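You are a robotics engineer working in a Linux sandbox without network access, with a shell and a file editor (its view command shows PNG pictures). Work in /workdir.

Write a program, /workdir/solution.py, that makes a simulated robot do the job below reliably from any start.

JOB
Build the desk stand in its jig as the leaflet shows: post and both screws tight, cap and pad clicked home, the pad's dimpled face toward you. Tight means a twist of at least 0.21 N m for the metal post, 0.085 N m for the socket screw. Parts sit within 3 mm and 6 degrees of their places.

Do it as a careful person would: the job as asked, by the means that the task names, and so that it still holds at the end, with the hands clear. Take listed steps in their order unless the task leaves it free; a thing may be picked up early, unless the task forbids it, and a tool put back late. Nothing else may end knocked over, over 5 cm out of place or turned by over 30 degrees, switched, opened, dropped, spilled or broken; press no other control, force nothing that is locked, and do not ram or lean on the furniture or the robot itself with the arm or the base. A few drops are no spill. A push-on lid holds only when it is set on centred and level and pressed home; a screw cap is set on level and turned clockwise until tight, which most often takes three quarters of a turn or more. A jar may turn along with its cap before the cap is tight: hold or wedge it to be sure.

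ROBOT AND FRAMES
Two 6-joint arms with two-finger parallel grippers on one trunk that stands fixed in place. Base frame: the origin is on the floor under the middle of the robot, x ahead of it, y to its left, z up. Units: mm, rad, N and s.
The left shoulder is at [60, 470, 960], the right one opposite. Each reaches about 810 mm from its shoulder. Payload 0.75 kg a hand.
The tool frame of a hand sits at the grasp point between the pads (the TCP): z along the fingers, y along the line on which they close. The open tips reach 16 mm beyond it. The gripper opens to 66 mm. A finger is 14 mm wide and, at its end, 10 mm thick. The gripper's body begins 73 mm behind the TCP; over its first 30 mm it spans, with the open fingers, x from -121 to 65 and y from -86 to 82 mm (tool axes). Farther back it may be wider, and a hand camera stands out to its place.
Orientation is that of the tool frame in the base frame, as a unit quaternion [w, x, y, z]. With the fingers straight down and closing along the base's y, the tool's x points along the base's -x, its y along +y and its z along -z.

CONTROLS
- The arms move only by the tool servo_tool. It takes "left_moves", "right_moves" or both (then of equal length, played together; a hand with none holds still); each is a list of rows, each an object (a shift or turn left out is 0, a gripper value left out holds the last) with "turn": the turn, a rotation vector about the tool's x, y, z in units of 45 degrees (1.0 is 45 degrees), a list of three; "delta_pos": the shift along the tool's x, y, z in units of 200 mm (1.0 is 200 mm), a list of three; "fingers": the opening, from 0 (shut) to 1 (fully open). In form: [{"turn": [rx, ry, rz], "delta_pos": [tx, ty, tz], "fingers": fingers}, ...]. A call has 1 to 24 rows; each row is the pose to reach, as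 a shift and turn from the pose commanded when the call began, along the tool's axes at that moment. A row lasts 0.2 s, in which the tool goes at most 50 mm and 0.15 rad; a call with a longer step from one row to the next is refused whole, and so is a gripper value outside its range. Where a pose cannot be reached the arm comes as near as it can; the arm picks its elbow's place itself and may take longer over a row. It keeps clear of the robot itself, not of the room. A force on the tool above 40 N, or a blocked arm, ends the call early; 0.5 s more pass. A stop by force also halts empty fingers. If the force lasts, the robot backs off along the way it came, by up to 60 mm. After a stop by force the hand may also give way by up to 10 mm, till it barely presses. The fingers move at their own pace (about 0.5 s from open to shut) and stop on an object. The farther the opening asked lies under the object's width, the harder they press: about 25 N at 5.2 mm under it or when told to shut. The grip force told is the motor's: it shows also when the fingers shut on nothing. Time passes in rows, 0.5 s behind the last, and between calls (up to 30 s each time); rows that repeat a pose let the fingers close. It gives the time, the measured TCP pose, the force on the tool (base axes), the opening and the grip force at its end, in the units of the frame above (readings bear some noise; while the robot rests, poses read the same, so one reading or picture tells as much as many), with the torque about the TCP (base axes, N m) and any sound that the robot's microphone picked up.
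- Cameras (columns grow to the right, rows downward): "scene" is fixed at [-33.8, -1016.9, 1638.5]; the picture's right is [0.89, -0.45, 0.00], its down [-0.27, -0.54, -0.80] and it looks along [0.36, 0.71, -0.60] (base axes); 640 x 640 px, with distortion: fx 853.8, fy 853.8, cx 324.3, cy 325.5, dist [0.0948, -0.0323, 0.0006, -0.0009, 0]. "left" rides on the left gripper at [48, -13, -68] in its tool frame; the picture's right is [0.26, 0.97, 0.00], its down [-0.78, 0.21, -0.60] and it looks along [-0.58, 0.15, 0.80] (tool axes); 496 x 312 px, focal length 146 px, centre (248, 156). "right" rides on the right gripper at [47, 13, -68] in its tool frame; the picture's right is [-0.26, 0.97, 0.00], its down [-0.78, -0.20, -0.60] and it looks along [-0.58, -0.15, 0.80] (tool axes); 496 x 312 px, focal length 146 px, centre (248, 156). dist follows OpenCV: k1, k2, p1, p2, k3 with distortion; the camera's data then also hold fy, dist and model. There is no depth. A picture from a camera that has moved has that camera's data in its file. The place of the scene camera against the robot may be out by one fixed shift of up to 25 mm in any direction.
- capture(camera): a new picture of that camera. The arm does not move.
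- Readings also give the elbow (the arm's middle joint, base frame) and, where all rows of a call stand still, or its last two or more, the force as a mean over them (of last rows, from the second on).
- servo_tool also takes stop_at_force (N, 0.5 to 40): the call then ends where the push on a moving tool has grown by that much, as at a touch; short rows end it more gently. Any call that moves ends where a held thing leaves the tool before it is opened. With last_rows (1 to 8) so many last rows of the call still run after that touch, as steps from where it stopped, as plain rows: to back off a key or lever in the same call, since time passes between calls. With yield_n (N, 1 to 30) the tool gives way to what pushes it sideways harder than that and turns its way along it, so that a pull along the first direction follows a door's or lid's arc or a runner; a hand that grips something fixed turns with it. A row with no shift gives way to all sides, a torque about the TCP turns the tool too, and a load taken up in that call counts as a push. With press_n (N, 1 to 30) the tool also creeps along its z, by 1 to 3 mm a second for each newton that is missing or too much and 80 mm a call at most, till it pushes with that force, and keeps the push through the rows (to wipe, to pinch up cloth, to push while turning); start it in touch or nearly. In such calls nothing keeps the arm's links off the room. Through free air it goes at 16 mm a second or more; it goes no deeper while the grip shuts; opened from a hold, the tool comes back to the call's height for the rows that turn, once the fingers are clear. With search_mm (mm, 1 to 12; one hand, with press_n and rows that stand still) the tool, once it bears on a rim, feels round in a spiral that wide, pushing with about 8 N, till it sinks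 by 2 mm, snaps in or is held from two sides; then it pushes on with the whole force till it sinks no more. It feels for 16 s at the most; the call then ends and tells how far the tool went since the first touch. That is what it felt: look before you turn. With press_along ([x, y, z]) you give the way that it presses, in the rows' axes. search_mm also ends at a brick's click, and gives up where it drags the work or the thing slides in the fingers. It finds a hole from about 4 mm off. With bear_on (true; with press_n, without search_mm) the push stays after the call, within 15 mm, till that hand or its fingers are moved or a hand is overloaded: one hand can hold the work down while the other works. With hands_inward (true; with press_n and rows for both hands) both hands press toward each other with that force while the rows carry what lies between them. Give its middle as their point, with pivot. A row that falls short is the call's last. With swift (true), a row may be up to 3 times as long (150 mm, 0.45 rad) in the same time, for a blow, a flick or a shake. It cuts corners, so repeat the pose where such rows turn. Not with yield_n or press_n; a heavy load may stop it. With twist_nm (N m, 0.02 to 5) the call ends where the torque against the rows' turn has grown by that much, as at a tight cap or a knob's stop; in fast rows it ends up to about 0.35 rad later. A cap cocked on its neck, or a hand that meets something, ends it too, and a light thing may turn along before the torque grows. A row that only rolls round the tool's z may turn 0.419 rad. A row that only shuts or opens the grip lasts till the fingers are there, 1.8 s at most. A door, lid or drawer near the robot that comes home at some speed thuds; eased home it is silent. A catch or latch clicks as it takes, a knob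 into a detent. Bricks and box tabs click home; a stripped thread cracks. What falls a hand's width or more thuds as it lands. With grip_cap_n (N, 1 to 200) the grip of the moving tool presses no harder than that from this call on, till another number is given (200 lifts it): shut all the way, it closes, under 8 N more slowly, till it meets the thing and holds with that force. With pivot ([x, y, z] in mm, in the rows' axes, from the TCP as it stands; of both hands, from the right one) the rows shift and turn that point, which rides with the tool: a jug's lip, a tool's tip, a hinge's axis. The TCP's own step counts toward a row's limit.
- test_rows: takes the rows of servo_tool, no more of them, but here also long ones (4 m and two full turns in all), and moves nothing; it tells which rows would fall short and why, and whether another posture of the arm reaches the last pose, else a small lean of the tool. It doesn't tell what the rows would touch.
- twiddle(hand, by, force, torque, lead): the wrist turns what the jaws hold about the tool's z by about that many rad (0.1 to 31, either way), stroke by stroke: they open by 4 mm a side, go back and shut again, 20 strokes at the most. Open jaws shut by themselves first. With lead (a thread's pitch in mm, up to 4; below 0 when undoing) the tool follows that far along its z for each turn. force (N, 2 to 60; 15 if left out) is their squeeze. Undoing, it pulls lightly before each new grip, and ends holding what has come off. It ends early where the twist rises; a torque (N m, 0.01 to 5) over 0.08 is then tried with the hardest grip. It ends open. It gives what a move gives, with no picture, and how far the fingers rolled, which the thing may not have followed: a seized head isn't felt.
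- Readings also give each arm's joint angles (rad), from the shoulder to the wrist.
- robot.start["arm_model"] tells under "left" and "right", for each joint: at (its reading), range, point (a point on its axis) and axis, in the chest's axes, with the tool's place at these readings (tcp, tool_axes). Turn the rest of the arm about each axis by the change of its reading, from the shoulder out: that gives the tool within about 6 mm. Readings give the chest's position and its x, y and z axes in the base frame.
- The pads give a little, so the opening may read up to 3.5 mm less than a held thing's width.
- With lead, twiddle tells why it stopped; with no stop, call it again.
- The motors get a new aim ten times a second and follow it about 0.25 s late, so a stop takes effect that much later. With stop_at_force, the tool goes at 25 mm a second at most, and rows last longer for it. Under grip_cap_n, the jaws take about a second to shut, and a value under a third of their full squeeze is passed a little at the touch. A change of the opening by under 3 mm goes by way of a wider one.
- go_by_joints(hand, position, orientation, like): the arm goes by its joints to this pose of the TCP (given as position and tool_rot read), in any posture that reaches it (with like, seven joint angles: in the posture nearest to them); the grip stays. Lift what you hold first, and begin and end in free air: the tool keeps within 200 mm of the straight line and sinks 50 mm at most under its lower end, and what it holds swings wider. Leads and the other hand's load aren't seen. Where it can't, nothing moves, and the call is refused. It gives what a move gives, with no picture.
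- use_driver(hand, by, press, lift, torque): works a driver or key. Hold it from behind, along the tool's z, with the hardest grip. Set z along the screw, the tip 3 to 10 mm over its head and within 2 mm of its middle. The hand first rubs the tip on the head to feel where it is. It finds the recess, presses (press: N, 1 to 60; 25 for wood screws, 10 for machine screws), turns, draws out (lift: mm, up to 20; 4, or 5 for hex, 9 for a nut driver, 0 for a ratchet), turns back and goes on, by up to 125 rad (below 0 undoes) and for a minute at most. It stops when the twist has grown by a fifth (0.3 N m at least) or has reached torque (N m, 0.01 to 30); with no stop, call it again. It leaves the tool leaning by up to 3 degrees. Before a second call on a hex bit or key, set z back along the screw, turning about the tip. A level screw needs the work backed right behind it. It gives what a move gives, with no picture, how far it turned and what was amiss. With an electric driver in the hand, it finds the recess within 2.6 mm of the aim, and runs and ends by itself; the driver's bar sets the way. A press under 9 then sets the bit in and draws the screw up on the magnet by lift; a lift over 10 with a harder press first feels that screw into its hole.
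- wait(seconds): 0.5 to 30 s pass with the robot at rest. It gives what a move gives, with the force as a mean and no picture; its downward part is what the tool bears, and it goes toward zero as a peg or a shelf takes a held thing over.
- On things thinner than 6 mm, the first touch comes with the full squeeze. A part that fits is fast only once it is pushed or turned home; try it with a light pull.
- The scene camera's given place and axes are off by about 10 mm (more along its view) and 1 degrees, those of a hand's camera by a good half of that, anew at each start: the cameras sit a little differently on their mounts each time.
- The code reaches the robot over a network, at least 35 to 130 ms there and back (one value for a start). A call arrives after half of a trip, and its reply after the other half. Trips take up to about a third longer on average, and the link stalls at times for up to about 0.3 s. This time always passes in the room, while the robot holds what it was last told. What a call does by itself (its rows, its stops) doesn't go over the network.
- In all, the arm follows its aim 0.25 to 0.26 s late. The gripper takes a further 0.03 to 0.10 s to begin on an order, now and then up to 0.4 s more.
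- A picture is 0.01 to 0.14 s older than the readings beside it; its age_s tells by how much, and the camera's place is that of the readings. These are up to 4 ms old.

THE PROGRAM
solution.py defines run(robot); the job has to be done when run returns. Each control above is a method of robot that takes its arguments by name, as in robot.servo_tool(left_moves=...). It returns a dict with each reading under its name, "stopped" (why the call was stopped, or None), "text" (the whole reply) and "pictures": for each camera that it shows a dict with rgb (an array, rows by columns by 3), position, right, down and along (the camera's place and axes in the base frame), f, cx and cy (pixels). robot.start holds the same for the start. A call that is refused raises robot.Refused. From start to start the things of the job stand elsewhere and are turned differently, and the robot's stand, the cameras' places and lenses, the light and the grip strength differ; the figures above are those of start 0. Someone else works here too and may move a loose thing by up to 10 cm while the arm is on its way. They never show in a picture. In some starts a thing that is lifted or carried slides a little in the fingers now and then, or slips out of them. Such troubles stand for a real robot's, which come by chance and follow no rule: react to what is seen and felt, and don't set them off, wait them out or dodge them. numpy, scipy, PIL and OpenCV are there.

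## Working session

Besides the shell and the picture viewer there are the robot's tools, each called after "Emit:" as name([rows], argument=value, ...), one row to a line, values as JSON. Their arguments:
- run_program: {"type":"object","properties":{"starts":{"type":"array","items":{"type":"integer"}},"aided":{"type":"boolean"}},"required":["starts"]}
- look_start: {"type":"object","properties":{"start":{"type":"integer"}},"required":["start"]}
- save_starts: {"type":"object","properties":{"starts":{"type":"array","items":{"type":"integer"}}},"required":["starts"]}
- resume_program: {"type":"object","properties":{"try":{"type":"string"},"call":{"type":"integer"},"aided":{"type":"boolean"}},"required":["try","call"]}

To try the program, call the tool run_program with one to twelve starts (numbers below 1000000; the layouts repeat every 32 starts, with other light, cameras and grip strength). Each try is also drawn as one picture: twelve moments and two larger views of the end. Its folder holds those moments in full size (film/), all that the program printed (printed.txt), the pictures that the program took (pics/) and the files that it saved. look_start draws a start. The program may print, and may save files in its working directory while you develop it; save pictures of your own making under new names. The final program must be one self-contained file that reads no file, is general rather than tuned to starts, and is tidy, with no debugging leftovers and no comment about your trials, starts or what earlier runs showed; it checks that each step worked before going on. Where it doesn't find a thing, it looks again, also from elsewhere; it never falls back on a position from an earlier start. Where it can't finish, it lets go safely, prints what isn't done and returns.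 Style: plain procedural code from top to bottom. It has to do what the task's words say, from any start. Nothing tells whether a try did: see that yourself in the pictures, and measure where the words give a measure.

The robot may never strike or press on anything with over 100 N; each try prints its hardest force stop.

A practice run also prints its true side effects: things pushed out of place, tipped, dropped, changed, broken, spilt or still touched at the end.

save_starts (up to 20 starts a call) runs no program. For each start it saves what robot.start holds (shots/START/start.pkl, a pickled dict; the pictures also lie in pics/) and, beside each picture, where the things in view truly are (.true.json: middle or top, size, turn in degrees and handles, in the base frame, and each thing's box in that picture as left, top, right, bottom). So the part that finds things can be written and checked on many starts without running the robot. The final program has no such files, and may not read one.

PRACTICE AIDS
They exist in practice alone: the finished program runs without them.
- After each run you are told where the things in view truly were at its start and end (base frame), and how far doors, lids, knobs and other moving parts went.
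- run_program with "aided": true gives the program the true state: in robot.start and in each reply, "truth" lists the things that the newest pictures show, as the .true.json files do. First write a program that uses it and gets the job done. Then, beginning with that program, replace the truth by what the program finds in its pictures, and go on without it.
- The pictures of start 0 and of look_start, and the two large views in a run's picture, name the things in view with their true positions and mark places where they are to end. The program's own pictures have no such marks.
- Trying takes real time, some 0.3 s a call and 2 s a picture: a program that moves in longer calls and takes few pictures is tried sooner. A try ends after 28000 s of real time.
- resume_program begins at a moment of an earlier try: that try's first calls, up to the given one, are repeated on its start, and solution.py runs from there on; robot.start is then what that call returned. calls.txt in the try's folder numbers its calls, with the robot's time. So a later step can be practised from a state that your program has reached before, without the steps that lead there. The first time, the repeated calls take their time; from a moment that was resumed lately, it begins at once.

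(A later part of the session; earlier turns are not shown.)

View /workdir/v/a.png

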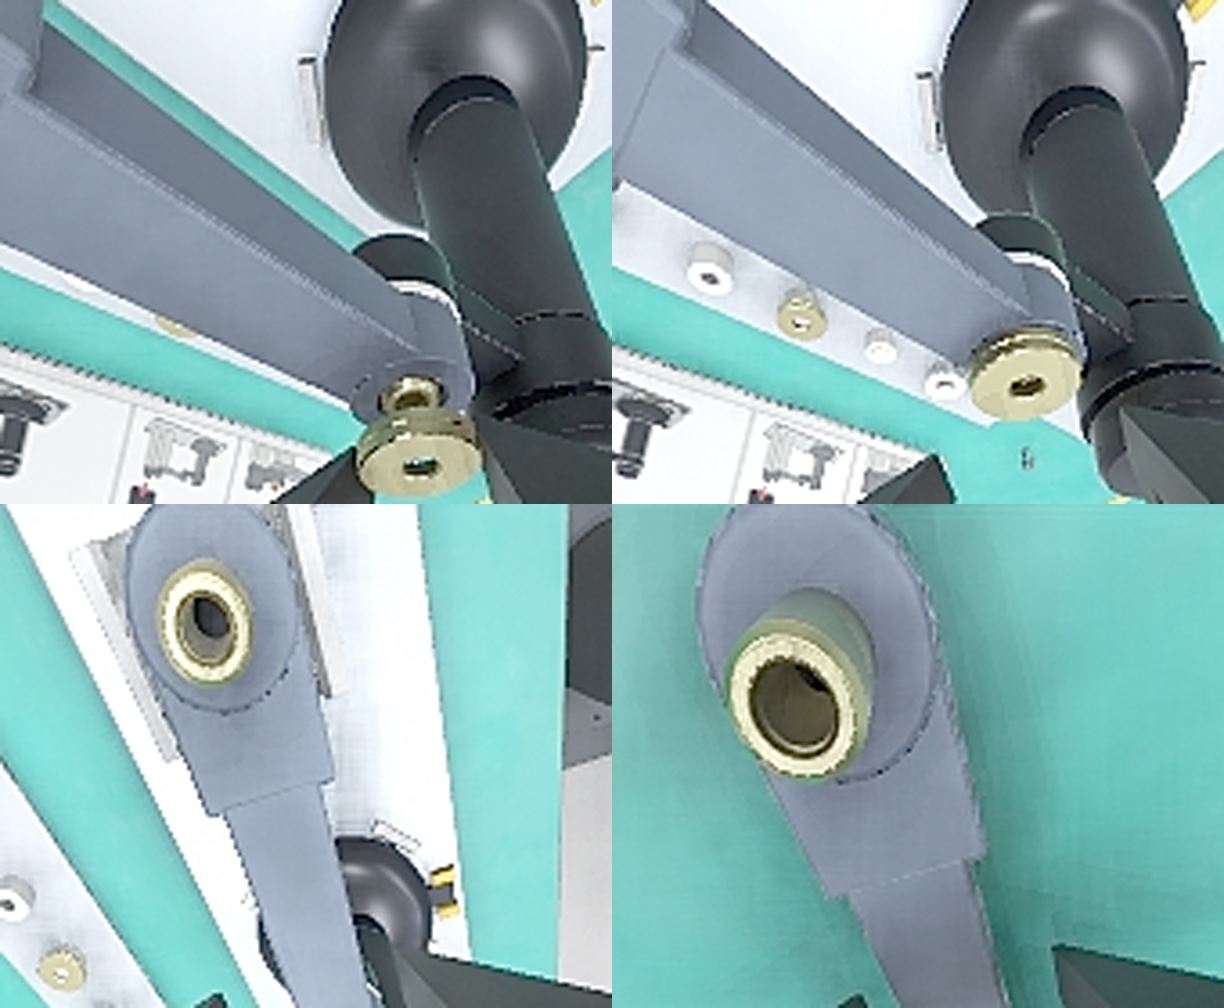

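```bash
cd /workdir; ls; wc -l src/*
```

```text
__pycache__
ba.py
ba2.py
build.py
c1.pkl
c1.py
c2.py
c3.pkl
c3.py
c3w.pkl
c4.py
cal.py
calls.py
dbg.py
dev.py
ex.py
f1.py
f2.pkl
f2.py
f3.py
hooks.py
kin.py
main.py
o1.txt
o2.txt
ortho.py
pics
r1.py
runs
shots
show.py
smoke.py
solution.py
src
src_ctx4
start0
t1.py
t10.py
t11.py
t12.py
t13.py
t2.py
t3.py
t4.py
t5.py
t6.py
t7.py
t8.py
t9.py
tracer.py
v
vis.py
  275 src/p1_geometry.py
  165 src/p2_filter.py
  235 src/p3_sight.py
  236 src/p4_motion.py
  254 src/p5_finding.py
  386 src/p6_handling.py
 1551 total
```

```bash
cd /workdir; cat src/p1_geometry.py
```

```text
"""Builds the desk stand of the leaflet in its jig.

The hand cameras are matched against edge models of the parts. One Kalman filter holds the
errors of both arms and the pose of every thing, so a held part and its seat are always
known against each other. Lengths are in mm, angles in rad, poses are 4 x 4 matrices.
"""
import functools

import cv2
import numpy as np
from scipy.spatial.transform import Rotation

# ---------------------------------------------------------------- poses

DEG = np.pi / 180
UP = np.array([0., 0., 1.])
DOWN = np.diag([-1., 1., -1.])
FREE = 1e4


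def frame(R=np.eye(3), p=(0, 0, 0)):
    T = np.eye(4)
    T[:3, :3], T[:3, 3] = R, p
    return T


def rot_y(a):
    c, s = np.cos(a), np.sin(a)
    return np.array([[c, 0, s], [0, 1, 0], [-s, 0, c]])


def rot_z(a):
    c, s = np.cos(a), np.sin(a)
    return np.array([[c, -s, 0], [s, c, 0], [0, 0, 1]])


def at(x=0., y=0., z=0., yaw=0.):
    return frame(rot_z(yaw), (x, y, z))


def yaw_of(T):
    return np.arctan2(T[1, 0], T[0, 0])


def wrap(a):
    return (a + np.pi) % (2 * np.pi) - np.pi


def invert(T):
    return frame(T[:3, :3].T, -T[:3, 3] @ T[:3, :3])


def apply(T, points):
    return points @ T[:3, :3].T + T[:3, 3]


def from_twist(d):
    return frame(Rotation.from_rotvec(d[3:]).as_matrix(), d[:3])


def to_twist(T):
    return np.r_[T[:3, 3], Rotation.from_matrix(T[:3, :3]).as_rotvec()]


def adjoint(T):
    A = np.zeros((6, 6))
    A[:3, :3] = A[3:, 3:] = T[:3, :3]
    A[:3, 3:] = np.cross(T[:3, 3], T[:3, :3].T).T
    return A


def spread(side, height, lean, turn):
    """Standard deviations of a pose: mm sideways, mm upward, degrees of lean and of turn."""
    return np.array([side, side, height, lean * DEG, lean * DEG, turn * DEG])


# ---------------------------------------------------------------- the robot

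HANDS = ('left', 'right')
OTHER = {'left': 'right', 'right': 'left'}
SIDE = {'left': -1, 'right': 1}
SHOULDER = {'left': np.array([60., 470., 960.]), 'right': np.array([60., -470., 960.])}
UPPER_ARM, FOREARM, WRIST = np.array([59.55, 0., 299.95]), 300., 199.8
JOINT_LOW = np.array([-2.9, -1.7, 0.3, -2.9, 0.15, -2.9])
JOINT_HIGH = np.array([2.9, 1.17, 3.0, 2.9, 2.1, 2.9])
OPENING = 66.
MOUNT = {hand: frame(Rotation.from_matrix([[-.2560 * s, -.7750, -.5778], [.9667, -.2053 * s, -.1530 * s],
                                           [0, -.5977, .8017]]).as_matrix(), (48, 12.9 * s, -67.6))
         for hand, s in SIDE.items()}
# A finger in tool axes, y counted outward from its gripping face: the hulls of its two halves, its clear edges.
FINGER_BLADE = np.array([[7.3, .2, 16.8], [.4, .1, 16.6], [-2.4, .7, 11.6], [9.7, 3.4, 13.9], [18.2, 21.2, -27.4],
                         [-23, 6.3, -46.4], [22, 7.4, -55], [-26, 7, -64], [22, 7, -62]])
FINGER_ROOT = np.array([[18.2, 21.2, -27.4], [20, 31, -36], [22, 41, -48], [22, 45, -60], [22, 7.4, -55], [0, 9, -62]])
FINGER_EDGES = np.array([[[7.3, .25, 16.77], [.43, .15, 16.55], [3, 1, 8]],
                         [[-2.37, .68, 11.63], [-22.96, 6.29, -46.42], [0, 2, 0]],
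                         [[9.67, 3.39, 13.85], [18.15, 21.2, -27.43], [10, 4, -15]],
                         [[5.63, 3.61, -13.82], [10.53, 6.2, -39.86], [14, 5, -25]],
                         [[21.98, 7.41, -55.19], [.26, 9.52, -54.76], [10, 8, -62]],
                         [[13.7, 6.67, -45.32], [20.88, 7.58, -53.01], [22, 6, -42]]])


def chain(hand, q):
    """The tool's pose at joint angles q, each joint's axis and a point on it, and the links' directions."""
    s, shoulder = SIDE[hand], SHOULDER[hand]
    R1 = rot_z(s * q[0]) @ rot_y(q[1])
    R3 = R1 @ rot_y(q[2]) @ rot_z(s * q[3])
    R5 = R3 @ rot_y(q[4]) @ rot_z(s * q[5])
    elbow = shoulder + R1 @ UPPER_ARM
    wrist = elbow + FOREARM * R3[:, 2]
    axes = np.array([s * UP, R1[:, 1], R1[:, 1], s * R3[:, 2], R3[:, 1], s * R5[:, 2]])
    points = np.array([shoulder, shoulder, elbow, wrist, wrist, wrist])
    links = np.array([(elbow - shoulder) / FOREARM, R3[:, 2], R5[:, 2], R5[:, 0]])
    return frame(R5, wrist + WRIST * R5[:, 2]), axes, points, links


def joints_for(hand, T):
    s, R = SIDE[hand], T[:3, :3]
    w = T[:3, 3] - WRIST * R[:, 2] - SHOULDER[hand]
    upper, crook = np.linalg.norm(UPPER_ARM), np.arctan2(UPPER_ARM[0], UPPER_ARM[2])
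    bend = np.arccos(np.clip((w @ w - upper ** 2 - FOREARM ** 2) / (2 * upper * FOREARM), -1, 1))
    waist = np.arctan2(w[1], w[0])
    lean = np.arctan2(np.hypot(w[0], w[1]), w[2]) - np.arctan2(FOREARM * np.sin(bend), upper + FOREARM * np.cos(bend))
    M = (rot_z(waist) @ rot_y(lean + bend)).T @ R
    return np.array([s * waist, lean - crook, bend + crook, s * np.arctan2(M[1, 2], M[0, 2]),
                     np.arccos(np.clip(M[2, 2], -1, 1)), s * np.arctan2(M[2, 1], -M[2, 0])])


def stretch(hand, T):
    return np.linalg.norm(T[:3, 3] - WRIST * T[:3, 2] - SHOULDER[hand])


# ---------------------------------------------------------------- the things

TABLE = 750.
DISC, BLOCK = 0, 1


def disc(x, y, z0, z1, radius, hole=0., edged=True):
    return DISC, x, y, z0, z1, radius, hole, 0., edged


def block(x, y, z0, z1, length, width, yaw=0., edged=True):
    return BLOCK, x, y, z0, z1, length / 2, width / 2, yaw * DEG, edged


def tower(x, length, top):
    return [block(x, 0, 8, top, length, 33.6)] + [block(x, y, top, top + 5.5, length, 4.5) for y in (-14.55, 14.55)]


BOARD_POSTS = -107.5 + 43 * np.arange(6)
SHAPES = {
    'jig': [block(68, 0, 0, 8, 263, 122)] + tower(136.5, 28, 142) + tower(175.5, 20, 158.5)
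    + [block(48.6 * np.cos(a * DEG), 48.6 * np.sin(a * DEG), 8, 12, 5.5, 24, a) for a in (45, 135, 225, 315)]
    + [block(x, -52.3, 8, 13, 6, 11) for x in (-9.4, 9.4)],
    'tray': [block(0, 0, 0, 3, 165, 70)] + [s for x in (-47.5, 47.5) for s in (disc(x, 0, 3, 16, 13), disc(x, 0, 16, 21, 6.5))],
    'board': [block(0, 0, 0, 3, 250, 60)] + [disc(x, 0, 3, 16, 7.5) for x in BOARD_POSTS[:4]]
    + [disc(x, 0, 16, 21, 5.3) for x in BOARD_POSTS[:2]] + [disc(x, 0, 3, 17, 8.2, 3.7) for x in BOARD_POSTS[4:]],
    'rack': [block(0, -35, 0, 3, 180, 125), block(42, -62, 3, 20, 40, 52, edged=False), block(-48, -62, 3, 20, 14, 52, edged=False)]
    + [block(x, 0, 3, 48, 12, 30, edged=False) for x in (-33, 33)],
    'foot': [disc(0, 0, 0, 3.5, 45), block(0, -50, 0, 3.5, 12, 14), disc(0, 0, 3.5, 34.5, 7.8), disc(0, 0, 34.5, 52, 3.6)],
    'weight': [disc(0, 0, 0, 6, 28, 8.3)],
    'dome': [disc(0, 0, 0, 4, 45), disc(0, 0, 4, 14, 38, edged=False), disc(0, 0, 14, 24, 26, edged=False),
             disc(0, 0, 24, 33, 19.5, 7.9)],
    'post': [disc(0, 0, 0, 81, 16), disc(0, 0, 81, 111, 10.6)],
    'sleeve': [disc(0, 0, 0, 80, 20, 17.2)],
    'collar': [disc(0, 0, 0, 19, 21, 11.9), block(30, 0, 0, 12, 30, 17.4), disc(50, 0, 0, 12, 12), disc(50, 0, 12, 30.5, 5.1, 3.2)],
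    'cap': [disc(0, 0, 0, 11, 19.6), disc(0, 0, 11, 15, 12, edged=False)],
    'nylon': [disc(0, 0, 0, 2, 12, 5.8)],
    'arm': [disc(0, 0, 0, 12, 12, 6), block(40, 0, 0, 12, 66, 17.5), block(80.3, 0, 0, 12, 17.4, 24), disc(89, 0, 0, 12, 12),
            disc(89, 0, 12, 32, 5.1, 3.2)],
    'cup': [disc(0, 0, 0, 5, 11, 3.2)],
    'screw': [disc(0, 0, 0, 12, 3), disc(0, 0, 12, 18, 4.8, 2.7)],
    'holder': [disc(0, 0, 0, 12, 12, 6), block(15, 0, 0, 12, 14, 17.5), block(34, 0, 0, 3, 24, 24), block(34, 0, 3, 32, 24, 17.5)],
    'pad': [block(0, 0, 19, 123, 86, 8), block(0, 0, 0, 19, 12, 4)],
}
# The leaning leaflet and the wall behind it, from the leaflet's lower edge.
BACKDROP = [block(0, 100 + 16 * k, -5, 30 * (k + 1), 426, 200) for k in range(9)] + [block(0, 245, -5, 600, 1600, 100)]
FORKS = {'arm': 136.5, 'holder': 175.5}
FIXTURES = ('jig', 'tray', 'board', 'rack')
ROUND = ('weight', 'dome', 'post', 'sleeve', 'cap', 'nylon', 'cup', 'screw')


def kind_of(name):
    return name.rstrip('12')


def edge_points(solids, eye, step):
    """Points and directions along the edges that the solids show to an eye."""
    points, ways, owners = [], [], []

    def line(a, b, owner):
        a, b = np.array(a, float), np.array(b, float)
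        length = np.linalg.norm(b - a)
        n = int(length / step + .5)
        if n:
            points.append(a + np.outer((np.arange(n) + .5) / n, b - a))
            ways.append(np.tile((b - a) / length, (n, 1)))
            owners.append(np.full(n, owner))

    for owner, (form, x, y, z0, z1, a, b, yaw, edged) in enumerate(solids):
        if edged and form == DISC:
            for r in (a, b) if b else (a,):
                t = np.linspace(0, 2 * np.pi, max(12, int(2 * np.pi * r / step)), endpoint=False)
                for z in (z0, z1):
                    points.append(np.c_[x + r * np.cos(t), y + r * np.sin(t), np.full(len(t), z)])
                    ways.append(np.c_[-np.sin(t), np.cos(t), 0 * t])
                    owners.append(np.full(len(t), owner))
            away = np.hypot(eye[0] - x, eye[1] - y)
            for s in (-1, 1) if away > 1.05 * a else ():
                t = np.arctan2(eye[1] - y, eye[0] - x) + s * np.arccos(a / away)
                foot = x + a * np.cos(t), y + a * np.sin(t)
                line((*foot, z0), (*foot, z1), owner)
        elif edged:
            corners = np.array([[a, b], [-a, b], [-a, -b], [a, -b]]) @ rot_z(yaw)[:2, :2].T + [x, y]
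            for i in range(4):
                line((*corners[i], z0), (*corners[i], z1), owner)
                for z in (z0, z1):
                    line((*corners[i], z), (*corners[i - 1], z), owner)
    points, ways, owners = np.vstack(points), np.vstack(ways), np.concatenate(owners)
    tops = np.array([s[4] for s in solids])[owners]
    keep = np.ones(len(points), bool)
    for k, solid in enumerate(solids):
        keep &= (owners == k) | (tops > solid[4] + .3) | (clearance([solid], points) > .05)
    return points[keep], ways[keep]


def clearance(solids, points):
    """How far each point lies outside the solids (below zero: inside)."""
    nearest = np.full(points.shape[:-1], FREE)
    for form, x, y, z0, z1, a, b, yaw, _ in solids:
        p = points[..., :2] - [x, y]
        if form == DISC:
            r = np.hypot(p[..., 0], p[..., 1])
            side = np.maximum(r - a, b - r) if b else r - a
        else:
            side = (abs(p @ rot_z(yaw)[:2, :2]) - [a, b]).max(-1)
        nearest = np.minimum(nearest, np.maximum(side, np.maximum(z0 - points[..., 2], points[..., 2] - z1)))
    return nearest


def hidden(solids, points, eye, grow):
    """Which points the solids, grown a little, hide from an eye."""
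    out = np.zeros(len(points), bool)
    sight = eye - points + 1e-9
    for form, x, y, z0, z1, a, b, yaw, _ in solids:
        u, v = (z0 - grow - points[:, 2]) / sight[:, 2], (z1 + grow - points[:, 2]) / sight[:, 2]
        enter, leave = np.maximum(np.minimum(u, v), 0), np.minimum(np.maximum(u, v), 1)
        p, d = points[:, :2] - [x, y], sight[:, :2]
        if form == DISC:
            dd, pd = (d * d).sum(1), (p * d).sum(1)
            half = np.sqrt(np.maximum(pd * pd - dd * ((p * p).sum(1) - (a + grow) ** 2), 0))
            enter, leave = np.maximum(enter, (-pd - half) / dd), np.minimum(leave, (half - pd) / dd)
            hit = leave > enter
            if b:
                hit &= np.maximum(np.hypot(*(p + d * enter[:, None]).T), np.hypot(*(p + d * leave[:, None]).T)) > b - grow
        else:
            R, size = rot_z(yaw)[:2, :2], np.array([a, b]) + grow
            u, v = (-size - p @ R) / (d @ R), (size - p @ R) / (d @ R)
            hit = np.minimum(leave, np.maximum(u, v).min(1)) > np.maximum(enter, np.minimum(u, v).max(1))
        out |= hit
    return out


def extent(solids):
    """The middle and the radius of a ball round the solids."""
    ends = np.array([[x + sx * reach, y + sy * reach, z] for form, x, y, z0, z1, a, b, _, _ in solids
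                     for reach in [np.hypot(a, b) if form == BLOCK else a]
                     for sx, sy in ((1, 0), (-1, 0), (0, 1), (0, -1)) for z in (z0, z1)])
    middle = (ends.min(0) + ends.max(0)) / 2
    return middle, np.linalg.norm(ends - middle, axis=1).max()


BALL = {kind: extent(solids) for kind, solids in SHAPES.items()}
```

```bash
cd /workdir; cat src/p2_filter.py src/p3_sight.py
```

```text
# ---------------------------------------------------------------- what is known, and how well

NAMES = ('jig', 'tray', 'board', 'rack', 'foot', 'weight1', 'weight2', 'dome', 'post', 'sleeve', 'collar', 'cap',
         'nylon1', 'nylon2', 'arm', 'cup1', 'cup2', 'screw1', 'screw2', 'holder', 'pad')
# The errors of an arm: joint offsets, play in the joints, sag (joint, link that loads it), the camera's seat.
SAG = ((1, 0), (1, 1), (1, 2), (2, 1), (2, 2), (3, 2), (4, 2), (3, 3), (4, 3), (5, 3))
PLAY, DRIFT = .17 * DEG, .1 * DEG
ARM_SPREAD = np.r_[np.array([1.2, 1.2, 1.2, 2, 2, 2]) * DEG, [PLAY] * 6,
                   np.array([.6, .7, .4, .6, .5, 1.2, 1.2, .4, .4, .4]) * DEG, spread(5, 6.5, .5, .5)]
ARM_SIZE = len(ARM_SPREAD)
SLOT = {hand: i * ARM_SIZE + np.arange(ARM_SIZE) for i, hand in enumerate(HANDS)}
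SLOT.update({name: 2 * ARM_SIZE + 6 * i + np.arange(6) for i, name in enumerate(NAMES)})
SIZE = 2 * ARM_SIZE + 6 * len(NAMES)

READING = spread(.07, .07, .05, .05)

state = {}
things = {}


def begin(robot):
    things.clear()
    state.clear()
    state.update(robot=robot, random=np.random.default_rng(0), built=[], command=dict.fromkeys(HANDS), mount={},
                 sounds='', trim={hand: np.zeros(3) for hand in HANDS},
                 errors={hand: np.zeros(ARM_SIZE) for hand in HANDS}, joints={hand: np.zeros(6) for hand in HANDS},
                 cov=np.diag(np.r_[ARM_SPREAD, ARM_SPREAD, np.zeros(6 * len(NAMES))] ** 2))
    take_reply(robot.start)
    for hand in HANDS:
        tool = camera_reading(robot.start['pictures'][hand]) @ invert(MOUNT[hand])
        state['mount'][hand] = frame(p=-apply(invert(tool), np.array(robot.start[hand + '_position']))) @ MOUNT[hand]


def camera_reading(picture):
    axes = np.array([picture['right'], picture['down'], picture['along']]).T
    return frame(Rotation.from_matrix(axes).as_matrix(), picture['position'])


def joints_at(hand, T, rough, deviation):
    """Joint angles that agree best with a pose reading and with rough angles."""
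    q = rough
    for _ in range(2):
        F, axes, points, _ = chain(hand, q)
        J = np.c_[np.cross(axes, T[:3, 3] - points), axes].T / READING[:, None]
        miss = np.r_[T[:3, 3] - F[:3, 3], Rotation.from_matrix(T[:3, :3] @ F[:3, :3].T).as_rotvec()] / READING
        q = q + np.linalg.solve(J.T @ J + np.eye(6) / deviation ** 2, J.T @ miss + (rough - q) / deviation ** 2)
    return q


def take_reply(reply):
    state['reply'] = reply
    for hand in HANDS:
        T = frame(Rotation.from_quat(np.roll(reply[hand + '_tool_rot'], -1)).as_matrix(), reply[hand + '_position'])
        set_joints(hand, joints_at(hand, T, np.delete(reply[hand + '_joint angles'], 2), .04 * DEG))
    return reply


def gap_of(hand):
    return state['reply'][hand + '_finger_gap']


def set_joints(hand, q):
    """Notes new joint readings. The play of each joint that moved is unknown again, and its offset drifts."""
    moved = abs(q - state['joints'][hand])
    kept = np.exp(-.25 * (moved / PLAY) ** 2)
    offsets, slots, cov = SLOT[hand][:6], SLOT[hand][6:12], state['cov']
    cov[offsets, offsets] += DRIFT ** 2 * np.minimum(moved + moved.mean(), 1)
    cov[slots] *= kept[:, None]
    cov[:, slots] *= kept
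    cov[slots, slots] += PLAY ** 2 * (1 - kept ** 2)
    state['errors'][hand][6:12] *= kept
    state['joints'][hand] = q


def error_basis(hand, q):
    _, axes, _, links = chain(hand, q)
    moments = axes @ np.cross(UP, links).T
    basis = np.c_[np.eye(6), np.eye(6), np.zeros((6, len(SAG)))]
    for k, (joint, link) in enumerate(SAG):
        basis[joint, 12 + k] = moments[joint, link]
    return basis


def locate(name):
    """The true pose of a hand, a thing or the room (None), and how it hangs on the filter's state."""
    J = np.zeros((6, SIZE))
    if name is None:
        return np.eye(4), J
    if name in HANDS:
        q = state['joints'][name]
        basis = error_basis(name, q)
        T, axes, points, _ = chain(name, q + basis @ state['errors'][name][:-6])
        J[:, SLOT[name][:-6]] = np.c_[np.cross(points, axes), axes].T @ basis
        return T, J
    T, J = locate(things[name]['on'])
    T = T @ things[name]['pose']
    J[:, SLOT[name]] = adjoint(T)
    return T, J


def pose_of(name):
    return pose_of(things[name]['on']) @ things[name]['pose'] if name in things else locate(name)[0]


def camera_seat(hand):
    d = state['errors'][hand][-6:]
    return frame(from_twist(d)[:3, :3] @ MOUNT[hand][:3, :3], MOUNT[hand][:3, 3] + d[:3])


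def locate_camera(hand):
    T, J = locate(hand)
    seat = camera_seat(hand)
    J[:, SLOT[hand][-6:]] = adjoint(T @ frame(p=seat[:3, 3]))
    return T @ seat, J


def correct(J, information, twist):
    """Kalman step for a measured twist that hangs on the state by J."""
    PJ = state['cov'] @ J.T
    gain = PJ @ np.linalg.solve(np.eye(6) + information @ J @ PJ, information)
    change, cov = gain @ twist, state['cov'] - gain @ PJ.T
    state['cov'] = (cov + cov.T) / 2
    for hand in HANDS:
        state['errors'][hand] += change[SLOT[hand]]
    for name, thing in things.items():
        thing['pose'] = thing['pose'] @ from_twist(change[SLOT[name]])


def loosen(name, deviations, axes=np.eye(4)):
    """Adds doubt to a thing's pose, given in axes that are placed in the thing's own frame."""
    A = adjoint(axes)
    state['cov'][np.ix_(SLOT[name], SLOT[name])] += A @ np.diag(deviations ** 2) @ A.T


def put(name, on, pose, deviations):
    """Starts a thing afresh at a pose on another one."""
    things[name] = {'on': on, 'pose': pose}
    state['cov'][SLOT[name]] = 0
    state['cov'][:, SLOT[name]] = 0
    loosen(name, deviations)


def hand_over(name, on):
    """From now on the thing rides on another one, or on a hand, or on the room."""
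    (T, J), (base, base_J) = locate(name), locate(on)
    A = np.eye(SIZE)
    A[SLOT[name]] = adjoint(invert(T)) @ (J - base_J)
    state['cov'] = A @ state['cov'] @ A.T
    things[name] = {'on': on, 'pose': invert(base) @ T}


def pin(name, spot, base, place, deviations):
    """Tells the filter that a spot of a thing lies at a place of its base, within the deviations."""
    (T, J), (B, base_J) = locate(name), locate(base)
    T, B = T @ spot, B @ place
    correct(adjoint(invert(B)) @ (J - base_J), np.diag(deviations ** -2.), -to_twist(invert(B) @ T))


def doubt(name, base, spot=np.eye(4)):
    """Standard deviations of a spot of a thing against its base."""
    (T, J), (_, base_J) = locate(name), locate(base)
    J = adjoint(invert(T @ spot)) @ (J - base_J)
    return np.sqrt(np.diag(J @ state['cov'] @ J.T))


# ---------------------------------------------------------------- seeing

def project(view, points):
    """Pixels of points given in the camera's frame."""
    return view['f'] * points[..., :2] / np.maximum(points[..., 2:], 1) + view['centre']


def sample(image, pixels, way=cv2.INTER_LINEAR):
    pixels = pixels.astype(np.float32)
    return cv2.remap(image, pixels[..., 0], pixels[..., 1], way, borderMode=cv2.BORDER_REPLICATE)


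def finger_points(points, side, gap):
    return (points + [0, gap / 2, 0]) * [1, side, 1]


def view_from(hand, picture):
    """A picture made ready for matching: its gradients, its thin edges and the pixels free of the fingers."""
    view = {'hand': hand, 'rgb': picture['rgb'], 'gap': gap_of(hand), 'f': picture['f'],
            'centre': np.array([picture['cx'], picture['cy']]) - .5,
            'joints': joints_at(hand, camera_reading(picture) @ invert(state['mount'][hand]), state['joints'][hand], .07 * DEG)}
    smooth = cv2.GaussianBlur(255 * (picture['rgb'].astype(np.float32) / 255) ** .8, (0, 0), .7)
    gx, gy = view['gradient'] = cv2.Sobel(smooth, -1, 1, 0) / 8, cv2.Sobel(smooth, -1, 0, 1) / 8
    double = np.dstack([(gx * gx - gy * gy).mean(2), 2 * (gx * gy).mean(2)])
    strength, angle = np.hypot(double[..., 0], double[..., 1]) ** .5, np.arctan2(double[..., 1], double[..., 0]) / 2
    grid, step = np.dstack(np.mgrid[:angle.shape[0], :angle.shape[1]][::-1]), np.dstack([np.cos(angle), np.sin(angle)])
    ridge = (strength > 2) & (strength >= sample(strength, grid + step)) & (strength >= sample(strength, grid - step))
    covered = np.zeros(angle.shape, np.uint8)
    for side in (-1, 1):
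        for half in (FINGER_BLADE, FINGER_ROOT):
            hull = project(view, apply(invert(camera_seat(hand)), finger_points(half, side, view['gap'])))
            cv2.fillConvexPoly(covered, cv2.convexHull(hull.round().astype(np.int32)), 1)
    view['free'] = cv2.dilate(covered, np.ones((5, 5))) == 0
    view['edges'] = (double * (view['free'] * ridge / (strength * (strength + 8) + 1e-6))[..., None]).astype(np.float32)
    return view


def snapshot(hand):
    view = view_from(hand, state['robot'].capture(camera=hand)['pictures'][hand])
    set_joints(hand, view['joints'])
    return view


def finger_outline(view, seat):
    """Pixels along the clear edges of the open fingers, their outward normals, and which are the long ones."""
    pixels, normals, long = [], [], []
    for side in (-1, 1):
        near = side == SIDE[view['hand']]
        for k, edge in enumerate(FINGER_EDGES):
            if near and k == 3:
                continue
            a, b, inner = apply(invert(seat), finger_points(edge, side, view['gap']))
            share = (.25 if near else .6) if k == 4 else 1
            line = project(view, a + np.outer(np.linspace(0, share, 16 if k else 4), b - a))
            normal = (line[-1] - line[0])[::-1] * [-1, 1] / np.linalg.norm(line[-1] - line[0])
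            pixels.append(line)
            normals += [normal * np.sign(normal @ (line[0] - project(view, inner)))] * len(line)
            long += [k < 3] * len(line)
    return np.vstack(pixels), np.array(normals), np.array(long)


def seat_camera(view):
    """Finds how the camera sits on its hand from the outline of the fingers."""
    hand = view['hand']
    grey = cv2.GaussianBlur(view['rgb'].astype(np.float32).mean(2), (0, 0), .6)
    flat = cv2.GaussianBlur(np.clip(grey, 30, 90), (0, 0), 2)
    place = frame(p=MOUNT[hand][:3, 3])

    def outline(d):
        return finger_outline(view, place @ from_twist(d) @ invert(place) @ MOUNT[hand])

    def contrast(d):
        pixels, normals, long = outline(d)
        return (sample(flat, (pixels + 4 * normals)[None, long]) - sample(flat, (pixels - 4 * normals)[None, long])).mean()

    d = np.zeros(6)
    for step, n in ((4, 3), (2, 1), (1, 1)):
        d = max((d + np.r_[shift * step, 0, 0, 0] for shift in np.mgrid[-n:n + 1, -n:n + 1, -n:n + 1].reshape(3, -1).T), key=contrast)
    prior = np.diag(ARM_SPREAD[-6:] ** -2.)
    for reach in (7, 5, 4, 3, 3, 2, 2):
        pixels, normals, _ = outline(d)
        steps = np.arange(-reach - 1, reach + 1.01, .25)
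        profile = sample(grey, pixels[:, None] + steps[:, None] * normals[:, None])
        rise, steps = profile[:, 4:] - profile[:, :-4], steps[2:-2]
        merit = rise * (sample(grey, pixels[:, None] + (steps[:, None] - 3) * normals[:, None]) < 80)
        best = merit.argmax(1)
        peak = np.maximum(rise - rise[np.arange(len(best)), best, None] / 2, 0) * (abs(steps - steps[best, None]) < 2.1)
        offset = (peak * steps).sum(1) / (peak.sum(1) + 1e-9)
        inside = ((pixels > 5) & (pixels < np.array(grey.shape[::-1]) - 6)).all(1)
        weight = inside * (merit.max(1) > 12) / (1 + (3 * offset / reach) ** 2) ** 2
        H = np.array([((outline(d + 1e-4 * e)[0] - pixels) * normals).sum(1) / 1e-4 for e in np.eye(6)]).T
        information = H.T @ (H * weight[:, None])
        d = d + np.linalg.solve(information + prior, H.T @ (weight * offset) - prior @ d)
    state['errors'][hand][-6:] = d
    state['cov'][np.ix_(SLOT[hand][-6:], SLOT[hand][-6:])] = (
        np.linalg.inv(information + prior) + np.diag(spread(.3, .4, .1, .1) ** 2))


def visible_edges(view, camera, name, pose, margin=2.):
    """The edge points of a thing that the view shows: points, their directions and their weights."""
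    solids, (middle, radius) = SHAPES[kind_of(name)], BALL[kind_of(name)]
    seen = invert(camera) @ pose
    eye = invert(seen)[:3, 3]
    distance = np.linalg.norm(eye - middle)
    step = max(1.2, distance / 75, radius / 40)
    points, ways = edge_points(solids, eye, step)
    ahead = apply(seen, points)
    pixels = project(view, ahead)
    keep = (ahead[:, 2] > 20) & ((pixels > 4) & (pixels < np.array(view['free'].shape[::-1]) - 5)).all(1)
    keep[keep] = view['free'][tuple(pixels[keep].round().astype(int).T[::-1])]
    keep[keep] = ~hidden(solids, points[keep], eye, -.15)
    for other in things:
        if other != name and keep.any():
            into = invert(pose_of(other)) @ pose
            other_middle, other_radius = BALL[kind_of(other)]
            way = apply(invert(into), other_middle) - eye
            along = np.clip(way @ (middle - eye) / distance ** 2, 0, 1)
            if np.linalg.norm(way - along * (middle - eye)) < other_radius + radius:
                grow = margin if {things[other]['on'], things.get(name, {}).get('on')} & set(HANDS) else -.15
                keep[keep] = ~hidden(SHAPES[kind_of(other)], apply(into, points[keep]), apply(into, eye), grow)
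    points, ways = points[keep], ways[keep]
    length = np.linalg.norm(project(view, apply(seen, points + step * ways)) - pixels[keep], axis=1)
    return points, ways, np.minimum(length / 1.8, 1)


def edge_layout(view, seen, points, ways):
    """Pixels and normals of edge points, and how the pixels move with a twist of the thing."""
    ahead = apply(seen, points)
    pixels = project(view, ahead)
    lens = np.zeros((len(points), 2, 3))
    lens[:, 0, 0] = lens[:, 1, 1] = 1
    lens[:, :, 2] = -ahead[:, :2] / ahead[:, 2:]
    lens = (lens * view['f'] / ahead[:, 2, None, None]) @ seen[:3, :3]
    along = np.einsum('nij,nj->ni', lens, ways)
    normals = along[:, ::-1] * [-1, 1] / (np.linalg.norm(along, axis=1, keepdims=True) + 1e-9)
    return pixels, normals, np.concatenate([lens, np.cross(points[:, None], lens)], axis=2)


def doubled(normals):
    return np.stack([normals[..., 0] ** 2 - normals[..., 1] ** 2, 2 * normals[..., 0] * normals[..., 1]], axis=-1)


def widened(edges, blur):
    edges = cv2.GaussianBlur(edges, (0, 0), blur) * (2.5 * blur)
    return edges / np.maximum(1, np.hypot(edges[..., :1], edges[..., 1:]))


def edge_offsets(view, pixels, normals, width):
    """How far along its normal the nearest fitting edge lies from each pixel, and how clear it is."""
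    steps = np.arange(-np.ceil(5 * width + 2), np.ceil(5 * width + 2) + 1) / 2
    gx, gy = (sample(g, pixels[:, None] + steps[:, None] * normals[:, None], cv2.INTER_CUBIC) for g in view['gradient'])
    nx, ny = normals[:, 0, None, None], normals[:, 1, None, None]
    along, across = np.sqrt(((gx * nx + gy * ny) ** 2).mean(2)), np.sqrt(((gy * nx - gx * ny) ** 2).mean(2))
    middle = along[:, 1:-1]
    peak = (middle > along[:, :-2]) & (middle >= along[:, 2:]) & (across[:, 1:-1] < .6 * middle) & (middle > 2)
    merit = peak * middle / (middle + 20) * np.exp(-.5 * (steps[1:-1] / (width + .4)) ** 2)
    best, rows = merit.argmax(1), np.arange(len(pixels))
    a, b, c = (along[rows, best + k] for k in range(3))
    return steps[best + 1] + .25 * (a - c) / np.minimum(a - 2 * b + c, -1e-6), peak[rows, best] * b / (b + 8)


def search(view, seen, edges, cov):
    """The twist, within the doubt, that lays the edge points best on the picture's edges."""
    random = state['random']
    points, ways, weights = (e[::len(edges[0]) // 130 + 1] for e in edges)
    pixels, normals, motion = edge_layout(view, seen, points, ways)
    values, vectors = np.linalg.eigh(cov)
    root = vectors * np.sqrt(np.maximum(values, 0))
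    effect = np.einsum('ni,nij->nj', normals, motion) @ root * np.sqrt(weights / weights.sum())[:, None]
    _, sizes, basis = np.linalg.svd(effect, full_matrices=False)
    root, sizes = (root @ basis.T)[:, sizes > .5], sizes[sizes > .5]
    if not len(sizes):
        return np.zeros(6)
    count = int(np.clip(30 * np.prod(np.maximum(sizes, 1)), 200, 3000))
    trials = random.normal(0, 1.3, (count, len(sizes)))
    blur = np.clip(sizes[0] / 4, 1.2, 4)
    for _ in range(4):
        moved = pixels + (motion.reshape(-1, 6) @ root @ trials.T).T.reshape(len(trials), -1, 2)
        fit = (sample(widened(view['edges'], blur), moved) * doubled(normals)).sum(2) @ weights / weights.sum()
        best = trials[np.argsort(.004 * (trials ** 2).sum(1) - fit)[:24]]
        trials = np.vstack([best] + [best + random.normal(0, 1, best.shape) * np.minimum(.7 * blur / sizes, .6) for _ in range(14)])
        blur = max(.9, .65 * blur)
    return root @ best[0]


def match(view, camera, name, pose, cov):
    """Fits a thing's edges to a view. Gives the twist to the fit, its information, its support and its size."""
    edges = visible_edges(view, camera, name, pose)
    if edges[2].sum() < 8:
        return None
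    twist = search(view, invert(camera) @ pose, edges, cov)
    points, ways, weights = visible_edges(view, camera, name, pose @ from_twist(twist))
    if weights.sum() < 8:
        return None
    for width in (1.1, .9, .7, .6, .6):
        pixels, normals, motion = edge_layout(view, invert(camera) @ pose @ from_twist(twist), points, ways)
        offsets, clear = edge_offsets(view, pixels, normals, width)
        H = np.einsum('ni,nij->nj', normals, motion)
        weight = weights * clear / (1 + (offsets / (1.3 * width)) ** 2) ** 2
        information, pull = H.T @ (H * weight[:, None]), H.T @ (weight * (offsets + H @ twist))
        twist = cov @ np.linalg.solve(np.eye(6) + 4 * information @ cov, 4 * pull)
    support = (weights * clear * np.exp(-.5 * (offsets / .8) ** 2)).sum() / weights.sum()
    measured = twist + np.linalg.solve(information + np.diag(spread(100, 100, 200, 200) ** -2.), pull - information @ twist)
    return {'twist': measured, 'fit': twist, 'information': information, 'support': support, 'size': weights.sum()}


def track(view, name, least=.25):
    """Refines a thing's pose, and the arm's errors, by a view. Gives the match, None where it isn't in view."""
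    (camera, camera_J), (pose, J) = locate_camera(view['hand']), locate(name)
    middle, radius = BALL[kind_of(name)]
    way = apply(invert(pose), camera[:3, 3]) - middle
    distance = np.linalg.norm(way)
    if distance > 25 * radius or distance > 450 + radius or apply(invert(camera) @ pose, middle)[2] < -radius:
        return None
    J = adjoint(invert(pose)) @ (J - camera_J)
    # What the edge models themselves are good for: little doubt across the line of sight, more along it.
    slack = np.diag(spread(.15 + distance / 600, .15 + distance / 600, 30 / radius, 20 / radius) ** 2)
    slack[:3, :3] += np.outer(way, way) * (.006 + .3 / (radius + 8)) ** 2
    slack = adjoint(frame(p=middle)) @ slack @ adjoint(frame(p=middle)).T
    found = match(view, camera, name, pose, J @ state['cov'] @ J.T + slack)
    if found and found['support'] > least:
        correct(J, np.linalg.solve(np.eye(6) + found['information'] @ slack, found['information']), found['twist'])
    return found


def look(hand, *names):
    """Takes a picture and tracks the fixtures, what is built and the named things. Gives their support."""
    view = snapshot(hand)
    support = {}
    for name in dict.fromkeys([name for name in (*FIXTURES, *state['built']) if name not in names] + list(names)):
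        found = track(view, name) if name in things else None
        support[name] = found['support'] if found else None
    return support
```

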